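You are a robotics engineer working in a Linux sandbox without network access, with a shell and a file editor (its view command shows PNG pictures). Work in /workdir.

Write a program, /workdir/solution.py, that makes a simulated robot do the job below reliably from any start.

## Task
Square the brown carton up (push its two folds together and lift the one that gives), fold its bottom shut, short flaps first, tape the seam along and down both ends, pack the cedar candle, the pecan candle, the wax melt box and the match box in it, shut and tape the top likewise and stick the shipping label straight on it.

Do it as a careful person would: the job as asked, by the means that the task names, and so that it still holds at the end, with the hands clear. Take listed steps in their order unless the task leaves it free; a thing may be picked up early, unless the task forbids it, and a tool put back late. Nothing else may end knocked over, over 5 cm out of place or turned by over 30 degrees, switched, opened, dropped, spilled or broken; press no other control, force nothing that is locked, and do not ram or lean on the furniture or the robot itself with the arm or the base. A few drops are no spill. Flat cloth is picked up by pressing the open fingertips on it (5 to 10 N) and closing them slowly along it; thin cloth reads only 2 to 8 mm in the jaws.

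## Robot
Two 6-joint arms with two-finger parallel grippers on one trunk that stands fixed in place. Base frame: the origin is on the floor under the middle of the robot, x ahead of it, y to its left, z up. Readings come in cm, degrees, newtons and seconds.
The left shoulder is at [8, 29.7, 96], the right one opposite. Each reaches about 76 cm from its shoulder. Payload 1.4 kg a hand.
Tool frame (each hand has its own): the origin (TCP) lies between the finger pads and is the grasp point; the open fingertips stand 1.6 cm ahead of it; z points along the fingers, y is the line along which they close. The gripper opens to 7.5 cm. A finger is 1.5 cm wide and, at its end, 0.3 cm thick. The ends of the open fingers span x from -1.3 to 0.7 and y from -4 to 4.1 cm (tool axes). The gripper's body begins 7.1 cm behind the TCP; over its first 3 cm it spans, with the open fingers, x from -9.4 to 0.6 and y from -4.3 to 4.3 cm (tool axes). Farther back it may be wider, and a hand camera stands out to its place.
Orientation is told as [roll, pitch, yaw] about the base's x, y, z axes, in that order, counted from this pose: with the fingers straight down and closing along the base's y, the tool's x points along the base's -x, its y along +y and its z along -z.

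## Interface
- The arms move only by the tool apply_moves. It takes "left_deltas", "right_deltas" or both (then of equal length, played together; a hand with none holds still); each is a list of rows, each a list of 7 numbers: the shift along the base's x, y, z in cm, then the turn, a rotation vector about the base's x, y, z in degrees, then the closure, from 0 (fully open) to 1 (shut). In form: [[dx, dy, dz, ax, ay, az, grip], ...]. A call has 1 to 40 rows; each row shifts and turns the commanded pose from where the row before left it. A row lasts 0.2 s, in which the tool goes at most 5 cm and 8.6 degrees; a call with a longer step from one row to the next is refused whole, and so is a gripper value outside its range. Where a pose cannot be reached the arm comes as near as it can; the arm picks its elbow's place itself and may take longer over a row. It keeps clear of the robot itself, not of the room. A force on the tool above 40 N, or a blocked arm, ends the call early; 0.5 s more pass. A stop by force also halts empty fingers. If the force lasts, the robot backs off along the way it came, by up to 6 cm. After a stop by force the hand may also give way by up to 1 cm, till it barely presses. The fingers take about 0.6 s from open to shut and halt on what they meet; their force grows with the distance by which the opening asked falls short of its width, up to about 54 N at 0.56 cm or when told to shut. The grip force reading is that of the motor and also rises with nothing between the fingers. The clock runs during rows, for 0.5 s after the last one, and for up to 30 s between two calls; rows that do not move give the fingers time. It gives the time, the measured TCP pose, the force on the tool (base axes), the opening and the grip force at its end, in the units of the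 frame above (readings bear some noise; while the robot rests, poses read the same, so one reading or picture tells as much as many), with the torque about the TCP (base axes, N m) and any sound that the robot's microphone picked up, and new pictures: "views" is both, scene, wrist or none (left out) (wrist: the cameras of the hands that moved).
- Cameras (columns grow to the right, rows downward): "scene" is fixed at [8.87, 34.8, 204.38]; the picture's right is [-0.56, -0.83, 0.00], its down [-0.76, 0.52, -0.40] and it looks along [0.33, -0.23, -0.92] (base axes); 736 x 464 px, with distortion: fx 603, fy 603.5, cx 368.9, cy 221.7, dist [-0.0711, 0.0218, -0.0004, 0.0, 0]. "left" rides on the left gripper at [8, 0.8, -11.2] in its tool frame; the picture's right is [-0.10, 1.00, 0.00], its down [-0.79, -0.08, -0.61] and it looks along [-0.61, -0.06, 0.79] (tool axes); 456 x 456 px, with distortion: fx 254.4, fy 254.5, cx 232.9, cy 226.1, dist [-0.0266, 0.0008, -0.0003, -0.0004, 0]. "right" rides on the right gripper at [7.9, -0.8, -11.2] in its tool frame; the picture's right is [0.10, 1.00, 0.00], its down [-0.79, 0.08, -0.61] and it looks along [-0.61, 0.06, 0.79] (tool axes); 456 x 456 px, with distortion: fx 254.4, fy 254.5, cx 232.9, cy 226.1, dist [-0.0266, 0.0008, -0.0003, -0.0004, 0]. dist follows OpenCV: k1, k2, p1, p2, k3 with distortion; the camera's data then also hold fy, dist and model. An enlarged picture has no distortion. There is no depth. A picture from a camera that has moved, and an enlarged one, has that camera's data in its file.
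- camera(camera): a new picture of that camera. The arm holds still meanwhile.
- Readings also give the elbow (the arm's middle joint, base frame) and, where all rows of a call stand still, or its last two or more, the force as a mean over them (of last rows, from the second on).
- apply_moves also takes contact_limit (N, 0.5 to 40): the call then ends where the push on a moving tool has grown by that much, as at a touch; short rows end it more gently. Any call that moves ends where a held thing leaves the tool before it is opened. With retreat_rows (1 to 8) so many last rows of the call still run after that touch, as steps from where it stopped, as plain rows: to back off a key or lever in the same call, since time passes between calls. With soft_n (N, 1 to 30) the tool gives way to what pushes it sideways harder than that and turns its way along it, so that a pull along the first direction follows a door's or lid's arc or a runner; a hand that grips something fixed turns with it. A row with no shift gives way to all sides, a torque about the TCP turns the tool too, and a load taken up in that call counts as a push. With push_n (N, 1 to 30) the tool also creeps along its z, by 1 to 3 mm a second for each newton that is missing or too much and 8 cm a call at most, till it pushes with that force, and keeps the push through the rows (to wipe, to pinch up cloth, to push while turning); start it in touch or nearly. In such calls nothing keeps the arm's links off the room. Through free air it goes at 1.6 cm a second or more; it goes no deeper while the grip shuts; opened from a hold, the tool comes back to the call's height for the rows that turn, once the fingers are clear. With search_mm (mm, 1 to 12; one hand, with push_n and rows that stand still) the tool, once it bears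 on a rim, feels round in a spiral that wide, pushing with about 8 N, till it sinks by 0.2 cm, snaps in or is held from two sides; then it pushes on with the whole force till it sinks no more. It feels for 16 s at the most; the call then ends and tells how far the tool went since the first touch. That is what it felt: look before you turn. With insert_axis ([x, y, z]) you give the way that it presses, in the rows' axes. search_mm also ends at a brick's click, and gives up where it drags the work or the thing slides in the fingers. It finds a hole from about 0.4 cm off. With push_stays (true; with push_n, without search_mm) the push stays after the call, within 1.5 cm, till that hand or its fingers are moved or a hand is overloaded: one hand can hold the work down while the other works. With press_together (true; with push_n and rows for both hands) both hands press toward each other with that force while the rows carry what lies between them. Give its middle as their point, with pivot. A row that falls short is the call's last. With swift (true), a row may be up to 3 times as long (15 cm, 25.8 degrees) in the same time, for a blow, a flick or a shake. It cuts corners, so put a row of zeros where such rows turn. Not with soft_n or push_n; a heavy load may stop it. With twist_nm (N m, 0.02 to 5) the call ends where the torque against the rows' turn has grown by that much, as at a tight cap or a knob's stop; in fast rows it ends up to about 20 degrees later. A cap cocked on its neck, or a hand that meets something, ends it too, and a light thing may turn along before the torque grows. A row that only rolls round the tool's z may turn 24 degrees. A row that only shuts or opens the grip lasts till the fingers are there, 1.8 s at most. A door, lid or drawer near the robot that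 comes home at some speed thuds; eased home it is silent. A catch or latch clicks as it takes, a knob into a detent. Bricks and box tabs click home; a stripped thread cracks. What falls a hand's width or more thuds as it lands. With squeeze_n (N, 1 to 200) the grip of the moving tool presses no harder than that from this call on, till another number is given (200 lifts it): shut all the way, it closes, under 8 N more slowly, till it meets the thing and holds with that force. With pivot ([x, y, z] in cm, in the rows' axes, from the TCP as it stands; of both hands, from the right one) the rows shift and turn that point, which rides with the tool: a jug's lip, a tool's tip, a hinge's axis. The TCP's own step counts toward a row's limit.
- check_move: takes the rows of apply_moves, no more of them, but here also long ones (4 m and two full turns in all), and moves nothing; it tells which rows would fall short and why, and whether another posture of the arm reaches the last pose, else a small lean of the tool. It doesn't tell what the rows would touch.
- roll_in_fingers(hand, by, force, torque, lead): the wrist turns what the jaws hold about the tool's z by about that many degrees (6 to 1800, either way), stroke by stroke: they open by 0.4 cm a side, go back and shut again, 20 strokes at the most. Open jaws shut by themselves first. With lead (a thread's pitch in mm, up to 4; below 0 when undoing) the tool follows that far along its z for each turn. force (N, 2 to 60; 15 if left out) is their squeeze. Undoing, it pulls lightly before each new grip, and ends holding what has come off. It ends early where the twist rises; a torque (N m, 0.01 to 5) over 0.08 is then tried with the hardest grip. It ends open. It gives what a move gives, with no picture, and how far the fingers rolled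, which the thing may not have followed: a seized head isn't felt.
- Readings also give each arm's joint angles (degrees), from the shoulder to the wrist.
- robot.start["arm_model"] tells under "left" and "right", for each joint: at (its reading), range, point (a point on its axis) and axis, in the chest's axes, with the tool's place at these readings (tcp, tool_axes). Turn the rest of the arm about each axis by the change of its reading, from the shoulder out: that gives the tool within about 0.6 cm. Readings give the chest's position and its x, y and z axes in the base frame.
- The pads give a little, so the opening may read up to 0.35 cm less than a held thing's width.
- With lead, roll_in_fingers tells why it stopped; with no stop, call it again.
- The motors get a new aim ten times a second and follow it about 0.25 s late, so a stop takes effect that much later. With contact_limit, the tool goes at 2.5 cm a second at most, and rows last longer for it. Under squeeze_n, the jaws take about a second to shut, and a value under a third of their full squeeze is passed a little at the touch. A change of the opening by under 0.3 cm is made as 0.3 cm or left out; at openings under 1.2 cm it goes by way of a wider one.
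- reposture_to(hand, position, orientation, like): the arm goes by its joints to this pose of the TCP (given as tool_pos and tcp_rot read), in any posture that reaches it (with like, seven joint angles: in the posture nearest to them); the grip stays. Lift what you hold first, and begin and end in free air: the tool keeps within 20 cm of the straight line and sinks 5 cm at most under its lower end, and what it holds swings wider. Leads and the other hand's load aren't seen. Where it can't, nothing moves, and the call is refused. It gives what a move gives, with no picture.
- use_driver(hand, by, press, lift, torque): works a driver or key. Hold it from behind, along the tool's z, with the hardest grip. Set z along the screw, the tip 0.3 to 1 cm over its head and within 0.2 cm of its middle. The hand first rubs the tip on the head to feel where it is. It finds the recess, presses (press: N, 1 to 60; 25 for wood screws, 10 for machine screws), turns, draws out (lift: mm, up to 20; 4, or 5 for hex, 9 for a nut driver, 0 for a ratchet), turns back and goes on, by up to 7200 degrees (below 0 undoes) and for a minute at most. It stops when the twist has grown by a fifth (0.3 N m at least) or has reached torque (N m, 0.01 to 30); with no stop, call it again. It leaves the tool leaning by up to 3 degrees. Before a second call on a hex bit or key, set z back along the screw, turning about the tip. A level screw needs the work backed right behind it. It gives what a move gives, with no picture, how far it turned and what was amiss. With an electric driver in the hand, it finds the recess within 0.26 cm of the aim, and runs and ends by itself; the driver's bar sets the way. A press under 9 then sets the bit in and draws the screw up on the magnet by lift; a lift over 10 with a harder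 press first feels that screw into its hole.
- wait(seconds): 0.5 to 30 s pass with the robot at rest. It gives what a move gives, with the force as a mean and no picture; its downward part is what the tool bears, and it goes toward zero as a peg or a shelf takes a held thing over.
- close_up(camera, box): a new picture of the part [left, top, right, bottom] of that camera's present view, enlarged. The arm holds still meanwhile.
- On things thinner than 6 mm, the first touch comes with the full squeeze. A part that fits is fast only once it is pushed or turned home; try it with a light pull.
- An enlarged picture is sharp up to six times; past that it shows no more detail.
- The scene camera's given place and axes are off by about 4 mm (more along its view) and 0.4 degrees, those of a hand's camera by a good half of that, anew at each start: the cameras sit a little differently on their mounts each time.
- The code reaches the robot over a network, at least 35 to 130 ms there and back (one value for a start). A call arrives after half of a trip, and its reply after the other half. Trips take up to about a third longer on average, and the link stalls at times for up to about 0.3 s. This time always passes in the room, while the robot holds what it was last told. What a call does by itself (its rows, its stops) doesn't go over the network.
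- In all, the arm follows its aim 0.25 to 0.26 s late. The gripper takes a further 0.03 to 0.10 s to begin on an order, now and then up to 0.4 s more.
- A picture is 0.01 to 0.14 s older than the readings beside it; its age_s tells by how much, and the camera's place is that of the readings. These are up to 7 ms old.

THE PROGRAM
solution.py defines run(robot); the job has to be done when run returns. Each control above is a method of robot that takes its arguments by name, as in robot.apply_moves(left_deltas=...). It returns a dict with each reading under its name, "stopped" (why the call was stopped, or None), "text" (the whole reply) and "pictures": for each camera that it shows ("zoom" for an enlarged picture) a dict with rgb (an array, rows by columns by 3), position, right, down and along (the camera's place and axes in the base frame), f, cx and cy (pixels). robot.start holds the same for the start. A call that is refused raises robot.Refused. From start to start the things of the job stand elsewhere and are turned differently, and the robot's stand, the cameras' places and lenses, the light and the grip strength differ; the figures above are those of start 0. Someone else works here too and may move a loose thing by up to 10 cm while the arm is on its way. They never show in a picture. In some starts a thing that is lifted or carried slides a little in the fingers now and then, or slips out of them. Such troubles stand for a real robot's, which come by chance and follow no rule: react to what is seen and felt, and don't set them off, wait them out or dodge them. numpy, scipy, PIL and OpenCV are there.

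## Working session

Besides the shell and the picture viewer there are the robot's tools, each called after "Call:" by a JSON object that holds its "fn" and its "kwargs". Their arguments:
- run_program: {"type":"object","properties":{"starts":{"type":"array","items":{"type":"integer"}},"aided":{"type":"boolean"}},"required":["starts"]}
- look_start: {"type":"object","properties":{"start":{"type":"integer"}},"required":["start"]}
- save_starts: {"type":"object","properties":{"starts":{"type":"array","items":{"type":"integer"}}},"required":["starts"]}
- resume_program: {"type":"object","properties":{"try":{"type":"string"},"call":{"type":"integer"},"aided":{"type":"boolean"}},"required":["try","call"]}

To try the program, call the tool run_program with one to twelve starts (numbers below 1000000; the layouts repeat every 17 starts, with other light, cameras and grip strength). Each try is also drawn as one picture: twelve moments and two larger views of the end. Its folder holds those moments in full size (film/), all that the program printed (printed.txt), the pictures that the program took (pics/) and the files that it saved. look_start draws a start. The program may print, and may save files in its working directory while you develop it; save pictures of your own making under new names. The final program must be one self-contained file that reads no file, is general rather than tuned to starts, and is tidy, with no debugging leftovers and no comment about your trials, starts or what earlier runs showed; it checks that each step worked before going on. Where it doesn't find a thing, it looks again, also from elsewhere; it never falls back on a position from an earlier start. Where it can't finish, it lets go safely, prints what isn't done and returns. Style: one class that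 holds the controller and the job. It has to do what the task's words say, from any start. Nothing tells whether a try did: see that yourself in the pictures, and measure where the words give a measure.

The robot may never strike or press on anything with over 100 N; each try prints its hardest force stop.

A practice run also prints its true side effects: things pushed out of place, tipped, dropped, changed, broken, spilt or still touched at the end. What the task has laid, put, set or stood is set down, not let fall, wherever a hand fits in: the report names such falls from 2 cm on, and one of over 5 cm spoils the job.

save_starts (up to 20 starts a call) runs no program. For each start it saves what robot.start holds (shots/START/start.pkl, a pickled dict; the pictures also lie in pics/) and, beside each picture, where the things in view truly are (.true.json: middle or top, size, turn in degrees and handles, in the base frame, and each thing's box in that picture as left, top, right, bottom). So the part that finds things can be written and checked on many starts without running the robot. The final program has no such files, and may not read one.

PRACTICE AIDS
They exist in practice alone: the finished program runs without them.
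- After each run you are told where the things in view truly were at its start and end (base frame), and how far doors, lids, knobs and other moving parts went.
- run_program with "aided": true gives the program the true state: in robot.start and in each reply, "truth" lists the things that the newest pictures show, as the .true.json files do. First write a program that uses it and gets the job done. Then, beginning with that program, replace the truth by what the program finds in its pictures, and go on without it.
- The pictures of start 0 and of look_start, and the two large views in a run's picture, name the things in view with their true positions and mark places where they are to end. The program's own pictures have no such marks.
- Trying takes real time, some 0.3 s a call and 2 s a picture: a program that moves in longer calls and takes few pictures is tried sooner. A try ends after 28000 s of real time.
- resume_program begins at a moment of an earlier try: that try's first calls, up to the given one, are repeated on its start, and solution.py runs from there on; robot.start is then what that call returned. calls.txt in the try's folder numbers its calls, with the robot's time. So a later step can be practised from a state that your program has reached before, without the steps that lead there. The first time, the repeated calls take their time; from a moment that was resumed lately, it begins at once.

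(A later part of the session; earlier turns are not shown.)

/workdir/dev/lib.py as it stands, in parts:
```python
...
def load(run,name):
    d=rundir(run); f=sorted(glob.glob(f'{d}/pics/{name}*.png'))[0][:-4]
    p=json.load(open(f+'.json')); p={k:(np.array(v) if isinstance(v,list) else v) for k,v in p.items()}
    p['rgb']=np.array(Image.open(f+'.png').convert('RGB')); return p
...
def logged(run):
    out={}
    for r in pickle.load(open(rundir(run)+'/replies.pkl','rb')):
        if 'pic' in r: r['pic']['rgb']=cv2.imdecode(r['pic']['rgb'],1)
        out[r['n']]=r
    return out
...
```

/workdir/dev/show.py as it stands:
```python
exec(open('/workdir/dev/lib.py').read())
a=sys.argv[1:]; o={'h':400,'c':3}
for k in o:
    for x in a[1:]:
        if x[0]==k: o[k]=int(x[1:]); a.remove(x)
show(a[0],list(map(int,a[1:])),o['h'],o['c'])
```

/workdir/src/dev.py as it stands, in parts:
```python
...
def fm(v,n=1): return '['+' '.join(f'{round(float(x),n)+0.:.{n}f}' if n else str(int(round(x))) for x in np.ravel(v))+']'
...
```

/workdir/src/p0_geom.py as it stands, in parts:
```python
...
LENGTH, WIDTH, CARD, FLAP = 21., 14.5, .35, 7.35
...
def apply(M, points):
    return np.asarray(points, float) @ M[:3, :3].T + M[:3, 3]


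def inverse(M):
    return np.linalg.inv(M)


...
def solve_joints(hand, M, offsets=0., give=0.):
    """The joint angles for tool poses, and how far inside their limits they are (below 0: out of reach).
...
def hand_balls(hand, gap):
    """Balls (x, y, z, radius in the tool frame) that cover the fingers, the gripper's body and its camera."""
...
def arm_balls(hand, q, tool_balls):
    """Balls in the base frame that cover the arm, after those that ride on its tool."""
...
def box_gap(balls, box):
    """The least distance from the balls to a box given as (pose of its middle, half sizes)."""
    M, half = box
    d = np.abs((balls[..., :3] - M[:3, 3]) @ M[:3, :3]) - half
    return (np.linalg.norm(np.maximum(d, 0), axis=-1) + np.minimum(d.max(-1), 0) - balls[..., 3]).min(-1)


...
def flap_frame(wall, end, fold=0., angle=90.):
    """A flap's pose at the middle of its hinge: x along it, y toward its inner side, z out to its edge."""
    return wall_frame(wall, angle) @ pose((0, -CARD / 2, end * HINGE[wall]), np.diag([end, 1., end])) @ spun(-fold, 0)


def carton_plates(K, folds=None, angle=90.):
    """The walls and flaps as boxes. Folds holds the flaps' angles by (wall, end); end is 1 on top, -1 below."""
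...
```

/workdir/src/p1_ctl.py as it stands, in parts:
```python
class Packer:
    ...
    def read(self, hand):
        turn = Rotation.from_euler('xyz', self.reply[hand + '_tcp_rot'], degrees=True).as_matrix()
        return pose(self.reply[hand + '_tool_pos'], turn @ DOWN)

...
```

Call:
{"fn": "resume_program", "kwargs": {"try": "065_start5", "call": 320, "aided": true}}

```text
start 5: the program ran to its end; ended at 844 s after 168 calls; force stops 0; side effects: wax melt box was let fall 2 cm into its place; match box was let fall 3 cm into its place; picture: runs/066_start5/film.png
truly, at the start (base frame, cm): brown carton middle [46.2, 3.0, 76.2], turned -92.0 degrees; cedar candle middle [62.0, 29.4, 78.3], turned -91.0 degrees; brown carton inside top [41.7, 3.2, 83.6], turned -92.0 degrees; pecan candle middle [54.0, 20.6, 78.3], turned -91.0 degrees; wax melt box middle [62.0, 20.4, 77.8], turned -91.0 degrees; match box middle [54.0, 29.7, 77.5], turned -91.0 degrees; shipping label middle [49.3, -35.9, 83.5], turned -118.0 degrees; brown carton back bottom flap middle [36.8, -11.1, 77.1], turned to 0.0 degrees (shut 90.0, open 0.0); brown carton back wall middle [45.6, -11.5, 77.1], turned to 178.0 degrees (shut 90.0, open 0.0); brown carton front bottom flap middle [37.5, 3.4, 76.2], turned to 0.0 degrees (shut 90.0, open 0.0); brown carton left bottom flap middle [38.0, 6.6, 76.8], turned to 0.0 degrees (shut 90.0, open 0.0); brown carton left wall middle [46.3, 6.3, 76.8], turned to 2.0 degrees (shut 90.0, open 0.0); brown carton back top flap middle [54.3, -11.8, 77.1], turned to 0.0 degrees (shut 90.0, open 0.0); brown carton front top flap middle [55.0, 2.6, 76.2], turned to 0.0 degrees (shut 90.0, open 0.0); brown carton left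 top flap middle [54.7, 5.9, 76.8], turned to 0.0 degrees (shut 90.0, open 0.0); teal t-shirt middle [49.1, 63.9, 79.1], its own corners (two of the hem, then the upper outer ends) [[45.9, 62.8, 76.9], [48.5, 62.2, 76.1], [54.9, 55.3, 76.1], [46.4, 73.9, 76.2]], the middle of its top edge [53.4, 65.6, 76.2], 21% lying open
truly, at the end (base frame, cm): brown carton middle [50.4, -1.4, 81.2], turned -120.0 degrees; cedar candle middle [46.4, -2.1, 78.6], turned 91.0 degrees; brown carton inside top [44.0, 2.2, 76.8], turned -120.0 degrees; pecan candle middle [49.7, 3.1, 78.6], turned 37.0 degrees; wax melt box middle [40.7, -0.5, 78.1], turned -124.0 degrees; match box middle [45.5, 6.3, 77.8], turned -116.0 degrees; shipping label middle [49.3, -35.9, 83.5], turned -118.0 degrees; brown carton left top flap middle [49.2, 11.6, 89.6], turned to 0.0 degrees (shut 90.0, open 0.0); brown carton back top flap middle [37.5, 6.0, 90.0], turned to -0.1 degrees (shut 90.0, open 0.0); brown carton front top flap middle [50.5, -1.5, 90.0], turned to -1.5 degrees (shut 90.0, open 0.0); brown carton left wall middle [49.2, 11.6, 81.2], turned to 90.2 degrees (shut 90.0, open 0.0); brown carton right top flap middle [38.7, -7.0, 89.6], turned to -0.0 degrees (shut 90.0, open 0.0); brown carton back wall middle [37.5, 5.9, 81.2], turned to 89.8 degrees (shut 90.0, open 0.0); brown carton left bottom flap middle [47.4, 8.3, 76.6], turned to 90.0 degrees (shut 90.0, open 0.0); brown carton back bottom flap middle [40.7, 4.1, 76.2], turned to 90.3 degrees (shut 90.0, open 0.0); brown carton front bottom flap middle [47.2, 0.4, 76.2], turned to 90.3 degrees (shut 90.0, open 0.0)
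truly, parts that move: brown carton back bottom flap turns from 90 (shut) to 0 (open) degrees: 0 at the start, 0 to 90.6 on the way, 90.3 at the end; brown carton back wall turns from 90 (shut) to 0 (open) degrees: 178 at the start, 89.8 to 178 on the way, 89.8 at the end; brown carton front bottom flap turns from 90 (shut) to 0 (open) degrees: 0 at the start, 0 to 90.6 on the way, 90.3 at the end; brown carton left bottom flap turns from 90 (shut) to 0 (open) degrees: 0 at the start, 0 to 94.9 on the way, 90 at the end; brown carton left wall turns from 90 (shut) to 0 (open) degrees: 2 at the start, 2 to 90.2 on the way, 90.2 at the end; brown carton back top flap turns from 90 (shut) to 0 (open) degrees: 0 at the start, -0.1 to 0 on the way, -0.1 at the end; brown carton front top flap turns from 90 (shut) to 0 (open) degrees: 0 at the start, -7.8 to 2 on the way, -1.5 at the end; brown carton left top flap turns from 90 (shut) to 0 (open) degrees: 0 at the start, 0 to 0 on the way, 0 at the end
0.6 -0.1] 15 lag [0.4 0.2 1.6] F [2 -3 -1] g5.35 rb91
#411 pec at [4.8 -2.6 -0.1] err [0.7 0.4 -0.2] 16 lag [0.2 0.0 0.7] F [-2 2 0] g5.35 
#414 pec at [2.8 -2.9 -2.1] err [0.5 0.3 -0.1] 16 lag [-0.1 -0.1 0.3] F [-1 1 0] g5.35 lb91
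<in: [] 1.0 1.0 1.1 1.3 1.9 2.6 4.2 4.5> 
@pec=416 t733 ced[-2.6 -3.5 -2.6]t8 pec[3.0 -3.1 -2.5]t3 wax[24.6 -6.8 -3.5]t0 mat[28.8 4.7 -3.8]t0
#424 grip wax [0.0] [-30.0] [-12.0] |l [62.7 21.6 77.2] F[-5 0 0] g5.2 lb90
#426 wax at [25.3 -6.1 1.7] err [0.6 1.2 -0.3] 1 lag [0.1 0.0 0.8] F [-3 1 0] g5.15 
<turn the wax melt box: [55.0 21.8 77.8]90 1.1> #430 wax at [21.8 0.4 -3.2] err [0.6 1.0 -0.3] 12 lag [-0.6 -0.3 -0.1] F [0 1 0] g5.15 
#439 grip wax [180.0] [14.0] [0.0] |l [55.1 21.4 77.0] F[-1 1 0] g4.7 
#441 wax at [21.4 0.6 0.6] err [0.6 0.7 -0.5] 2 lag [0.4 0.0 1.9] F [0 1 -1] g4.73 
<in: [] 0.4 1.7 1.8 1.9 2.4 2.6 2.7 2.7> #444 saw q0.38/2  err[0.6 0.4 0.0]0,-0 | rb91 K[43.9 2.3 81.2]
#446 saw q0.38/2  err[0.6 0.4 0.0]1,1 | 
<in: [] 0.5 1.7 1.9 1.8 2.5 3.0 2.8 2.8> #448 wax at [-3.8 1.1 14.2] err [0.9 0.6 -0.4] 5 lag [0.1 -0.2 0.6] F [-3 1 -2] g4.73 
#450 wax at [-3.9 0.8 9.6] err [0.8 0.5 -0.5] 2 lag [0.0 -0.3 0.3] F [-4 3 -1] g4.73 
#452 wax at [-4.1 0.8 4.6] err [0.7 0.6 -0.4] 7 lag [-0.1 -0.2 0.2] F [-4 3 -2] g4.73 
#454 wax at [-4.6 1.3 0.3] err [0.9 0.6 -0.4] 3 lag [-0.3 0.4 -0.5] F [3 -2 3] g4.73 rb90
#457 wax at [-3.5 1.5 -0.8] err [0.7 0.8 -0.6] 5 lag [-1.7 2.4 -3.2] F [1 -1 6] g4.73 
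<in: [] 0.3 1.4 1.4 1.4 2.2 2.9 2.7 2.7> 
@wax=459 t799 ced[-2.6 -4.3 -2.6]t7 pec[2.9 -3.0 -2.6]t5 wax[-4.0 1.5 -3.1]t0 mat[28.9 4.7 -3.7]t0
#467 grip mat [0.0] [19.0] [0.0] |l [54.2 30.7 77.2] F[-4 1 0] g3.9 K[44.0 2.3 81.2]
#469 mat at [28.9 4.8 0.8] err [0.4 0.7 0.2] 2 lag [0.2 -0.1 1.4] F [-1 1 -1] g3.92 
<in: [] 0.2 1.7 2.0 2.1 2.4 2.9 2.8 2.8> #472 saw q0.37/2  err[0.6 0.5 0.1]0,0 | 
#474 saw q0.37/2  err[0.6 0.5 0.0]1,1 | fb90
<in: [] 0.2 1.7 2.0 2.1 2.4 2.9 2.8 2.8> #476 mat at [4.0 0.5 14.5] err [0.6 0.5 0.1] 11 lag [-0.4 -0.4 -0.1] F [-1 1 0] g3.92 
#478 mat at [3.8 0.2 9.2] err [0.7 0.7 0.0] 5 lag [-0.1 0.0 0.1] F [-2 3 -2] g3.92 
#480 mat at [4.6 0.1 4.6] err [0.8 0.7 0.1] 3 lag [-0.3 0.2 -0.2] F [1 0 1] g3.92 rb90
#482 mat at [5.1 1.2 0.3] err [0.6 0.8 0.0] 2 lag [-1.1 1.0 -1.0] F [1 -2 5] g3.92 
#485 mat at [4.2 0.9 -0.9] err [0.3 0.6 -0.2] 3 lag [-3.9 2.8 -4.6] F [-1 0 8] g3.89 ft-8
<in: [] 0.1 1.6 1.6 1.6 2.0 3.1 3.3 3.0> 
@mat=487 t844 ced[-2.6 -4.3 -2.6]t7 pec[3.5 -4.6 -2.6]t0 wax[-4.0 1.5 -3.1]t0 mat[4.3 0.6 -3.4]t0
```

```bash
cd /workdir && grep -v "^<in" runs/066_start5/printed.txt | head -34 | cut -c1-190; python3 - <<'E'
exec(open('/workdir/dev/lib.py').read())
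L=logged('066')
for n in (392,414,454,457,482,485):
    if 'st' not in L[n]: continue
    st=L[n]['st']; M=st['M']['left']; q=solve_joints('left',M)[0]; P=carton_plates(st['K'],st['folds']); B=arm_balls('left',q,hand_balls('left',4.7))
    o=sorted((round(float(box_gap(B[i:i+1],p)),1),i-len(B),k[7:]) for k,p in P.items() for i in range(len(B)) if '-1' not in k)[:4]
    print(n,fm(q,0),o)
    for w in ('front','left','right'):
        print('  ',w,[fm(apply(inverse(M)@st['K']@flap_frame(w,1),(a,0,FLAP))) for a in (-5,0,5)])
E
```

```text
<work on the carton: [45.0 -1.0 81.3]41 2.2> <pack the carton: [45.0 3.0 81.3]60 1.6> <turn the carton over: [44.4 0.9 83.6]54 4.6> <pinch: [40 60 60 40 -30 60] 2.0 1.8> #325 saw q0.46/1  er
#328 held [21.5] |l [58.2 4.0 87.3] F[9 5 -2] |r [43.0 -11.2 88.6] F[-8 -6 1] K[48.1 -2.0 88.5]
#330 4 |l [56.7 5.2 91.7] F[11 6 -2] |r [42.1 -10.6 92.3] F[-4 -6 0] K[46.8 -1.3 91.4] x48 tilt[0.04 0.37 -0.93]
#332 7 |l [54.6 6.5 92.4] F[10 5 0] |r [40.6 -9.7 92.5] F[-4 -6 -1] K[45.2 -0.6 90.8] x52 tilt[0.07 0.73 -0.68]
#334 10 |l [52.7 8.7 90.0] F[4 5 -1] |r [39.3 -8.0 91.3] F[-4 -6 1] rb93 K[43.9 0.9 88.5] x55 tilt[0.01 0.89 -0.46]
#336 12 |l [50.9 9.6 86.1] F[6 6 -1] |r [38.0 -7.5 86.7] F[-5 -7 3] K[43.6 0.7 83.6] x57
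#338 down |l [51.1 9.5 86.1] F[5 6 1] |r [38.2 -7.5 86.7] F[-5 -7 3] bb90 K[43.7 0.8 83.6]
#340 saw q0.59/1  err[0.4 0.1 0.0]0,3 | lb93 K[42.9 0.6 83.6]
<pinch: [40 30 45 40 -30 60] 2.0 2.0> #344 saw q0.57/1  err[0.4 0.1 0.0]0,3 | 
#347 held [21.4] |l [51.2 8.1 83.9] F[6 6 -1] |r [40.2 -10.3 83.9] F[-5 -6 1] fb90 K[42.6 0.1 83.7]
#349 4 |l [51.4 9.0 87.0] F[5 6 -1] |r [40.7 -9.5 87.3] F[0 -5 -1] K[43.2 0.7 85.8] x58 tilt[0.00 0.93 0.37]
#351 7 |l [51.2 10.0 88.0] F[10 5 0] |r [40.4 -8.4 88.1] F[0 -6 0] rb92 K[43.6 1.4 85.7] x59 tilt[0.04 0.69 0.72]
#353 10 |l [50.7 11.3 86.9] F[6 6 -1] |r [39.9 -7.1 87.5] F[-3 -7 1] K[44.1 2.0 84.2] x60 tilt[0.02 0.33 0.94]
#355 12 |l [50.4 12.3 84.4] F[6 6 0] |r [39.7 -6.0 85.1] F[-3 -6 2] lb92 K[44.7 2.6 81.6] x61 tilt[0.01 0.03 1.00]
#357 down |l [50.6 12.3 84.2] F[5 7 -1] |r [39.8 -6.0 84.8] F[-4 -7 3] K[44.9 2.6 81.4] x60
#359 saw q0.49/1  err[0.5 0.5 0.0]1,0 | K[44.0 2.3 81.2] x61

@flipped=359 t633 #368 grip ced [350.0] [19.0] [0.0] |l [62.4 30.3 77.5] F[0 0 0] g5.3 fb90 K[44.0 2.3 81.3]
#370 ced at [32.4 -2.4 1.0] err [0.3 0.6 -0.5] 2 lag [0.4 0.1 2.1] F [0 0 -2] g5.35 
#375 saw q0.42/2  err[0.7 0.4 0.1]-0,0 | 
#379 ced at [-4.4 -2.4 10.5] err [0.9 0.6 -0.4] 15 lag [-0.3 -0.4 0.1] F [0 0 0] g5.35 
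#381 ced at [-4.6 -2.5 5.7] err [1.0 0.6 -0.5] 18 lag [-0.3 -0.1 0.0] F [1 0 0] g5.35 lb92
#383 ced at [-4.3 -2.1 0.2] err [1.1 0.8 -0.4] 15 lag [0.2 0.2 0.4] F [-2 1 0] g5.35 
#386 ced at [-2.6 -3.7 -2.3] err [1.0 0.7 -0.4] 17 lag [0.3 -0.1 0.5] F [-3 2 0] g5.35 rb91
@ced=388 t687 ced[-2.5 -3.4 -2.5]t9 pec[20.9 0.2 -2.9]t0 wax[24.7 -6.8 -3.4]t0 mat[28.9 4.7 -3.7]t0
#396 grip pec [230.0] [18.0] [0.0] |l [54.6 21.0 77.7] F[-2 0 1] g5.3 K[44.0 2.3 81.2]
#398 pec at [20.9 0.9 1.1] err [0.6 0.7 -0.2] 3 lag [0.6 0.0 1.9] F [0 0 -2] g5.35 
#403 saw q0.40/2  err[0.6 0.5 0.1]-1,-1 | 
#407 pec at [4.1 -2.3 10.5] err [0.8 0.7 -0.2] 8 lag [0.0 0.3 0.0] F [1 -2 0] g5.35 bb90
#409 pec at [4.3 -2.2 3.9] err [0.8 0.6 -0.1] 15 lag [0.4 0.2 1.6] F [2 -3 -1] g5.35 rb91
#411 pec at [4.8 -2.6 -0.1] err [0.7 0.4 -0.2] 16 lag [0.2 0.0 0.7] F [-2 2 0] g5.35 
#414 pec at [2.8 -2.9 -2.1] err [0.5 0.3 -0.1] 16 lag [-0.1 -0.1 0.3] F [-1 1 0] g5.35 lb91
@pec=416 t733 ced[-2.6 -3.5 -2.6]t8 pec[3.0 -3.1 -2.5]t3 wax[24.6 -6.8 -3.5]t0 mat[28.8 4.7 -3.8]t0
#424 grip wax [0.0] [-30.0] [-12.0] |l [62.7 21.6 77.2] F[-5 0 0] g5.2 lb90
414 [-43 47 73 45 18 88] [(0.7, -11, 'right 1'), (1.0, -17, 'back 1'), (1.0, -12, 'left 1'), (1.2, -20, 'right 1')]
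   front ['[-2.9 9.6 -12.6]', '[1.8 8.7 -11.4]', '[6.6 7.9 -10.2]']
   left ['[11.7 4.5 -9.2]', '[11.3 -0.2 -10.7]', '[10.8 -4.9 -12.3]']
   right ['[-9.6 -1.4 -17.5]', '[-9.1 3.4 -15.9]', '[-8.7 8.1 -14.4]']
454 [-31 53 53 78 -14 -89] [(0.6, -11, 'front 1'), (1.2, -33, 'back 1'), (1.3, -32, 'back 1'), (1.4, -31, 'back 1')]
   front ['[2.9 -8.1 -10.9]', '[-1.9 -7.8 -12.1]', '[-6.8 -7.6 -13.3]']
   left ['[-12.3 -4.9 -14.2]', '[-12.1 0.1 -13.9]', '[-11.9 5.1 -13.6]']
   right ['[8.8 4.0 -8.4]', '[8.6 -1.0 -8.7]', '[8.4 -6.0 -9.0]']
457 [-29 57 48 81 -14 -86] [(-1.0, -11, 'front 1'), (0.7, -12, 'right 1'), (1.3, -33, 'back 1'), (1.4, -32, 'back 1')]
   front ['[4.1 -7.7 -12.2]', '[-0.7 -7.4 -13.3]', '[-5.6 -7.0 -14.5]']
   left ['[-11.0 -4.2 -15.2]', '[-10.8 0.8 -14.6]', '[-10.5 5.8 -14.1]']
   right ['[10.2 4.1 -9.1]', '[9.9 -0.8 -9.6]', '[9.6 -5.8 -10.2]']
482 [-41 53 54 76 18 73] [(0.7, -37, 'back 1'), (0.9, -36, 'back 1'), (0.9, -11, 'front 1'), (1.1, -36, 'back')]
   front ['[-6.5 8.4 -13.3]', '[-1.7 8.8 -11.7]', '[3.0 9.1 -10.1]']
   left ['[8.4 7.0 -8.0]', '[8.8 2.0 -8.1]', '[9.2 -2.9 -8.2]']
   right ['[-11.0 -4.3 -14.9]', '[-11.4 0.7 -14.8]', '[-11.8 5.6 -14.7]']
485 [-41 56 51 77 16 73] [(-0.2, -11, 'front 1'), (0.8, -12, 'left 1'), (1.2, -37, 'back 1'), (1.3, -37, 'back')]
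   front ['[-5.7 7.9 -14.1]', '[-1.0 8.2 -12.7]', '[3.8 8.6 -11.3]']
   left ['[9.3 6.6 -9.3]', '[9.7 1.6 -9.3]', '[10.0 -3.4 -9.3]']
   right ['[-10.4 -4.9 -15.3]', '[-10.8 0.1 -15.3]', '[-11.1 5.1 -15.3]']
```

```bash
cd /workdir && python3 dev/show.py L 457 485 -1 h456
```

```text
(no output)
```

View /workdir/dev/o.png

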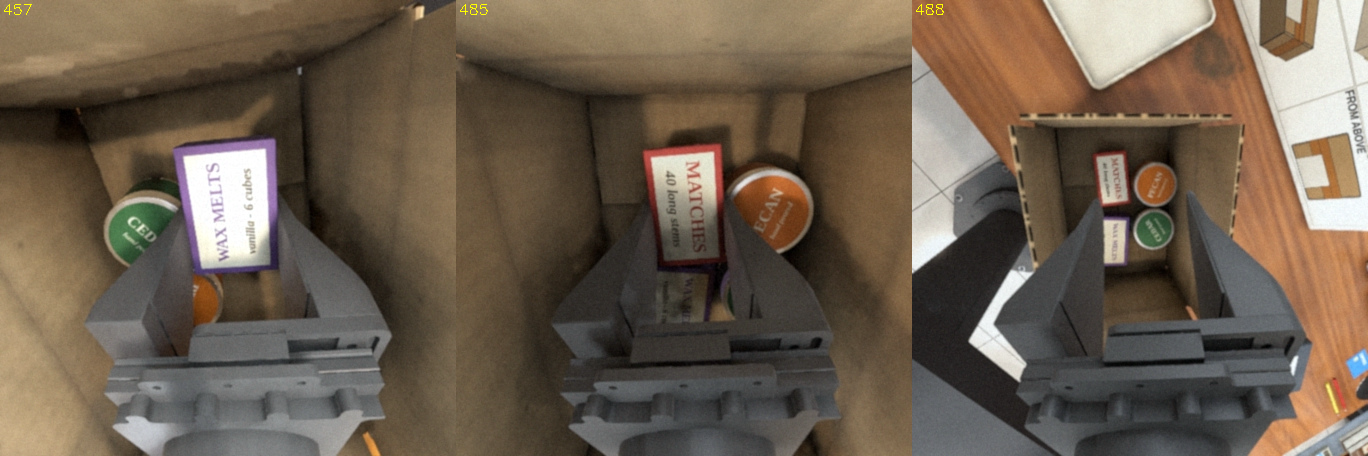

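```bash
cd /workdir && python3 - <<'E'
import pickle,glob
seen=set()
for d in sorted(glob.glob('runs/*')):
    try: L=pickle.load(open(d+'/replies.pkl','rb'))
    except Exception: continue
    S={}
    for r in L:
        if not isinstance(r,dict): r=r[-1] if isinstance(r[-1],dict) else {}
        for t in r.get('truth') or []:
            if 'flap' in t['name'] and 'now' in t:
                s=S.setdefault(t['name'][13:-5],[]); a=round(t['now'])
                if not s or abs(s[-1]-a)>2: s.append(a)
    for k,s in S.items():
        if max(s)>97:
            e=[a for i,a in enumerate(s) if i in(0,len(s)-1) or (a-s[i-1])*(s[i+1]-a)<0]
            print(d[5:8],k,e)
E
```

```text
033 left bottom [1, 142, 77]
033 right bottom [0, 133, 72]
038 right bottom [72, 155, 81, 165, 86]
038 left bottom [77, 160, 92, 170, 92]
040 right bottom [86, 172, 94]
057 left bottom [1, 87, 44, 172, 90]
057 right bottom [0, 106, 55, 172, 90]
```

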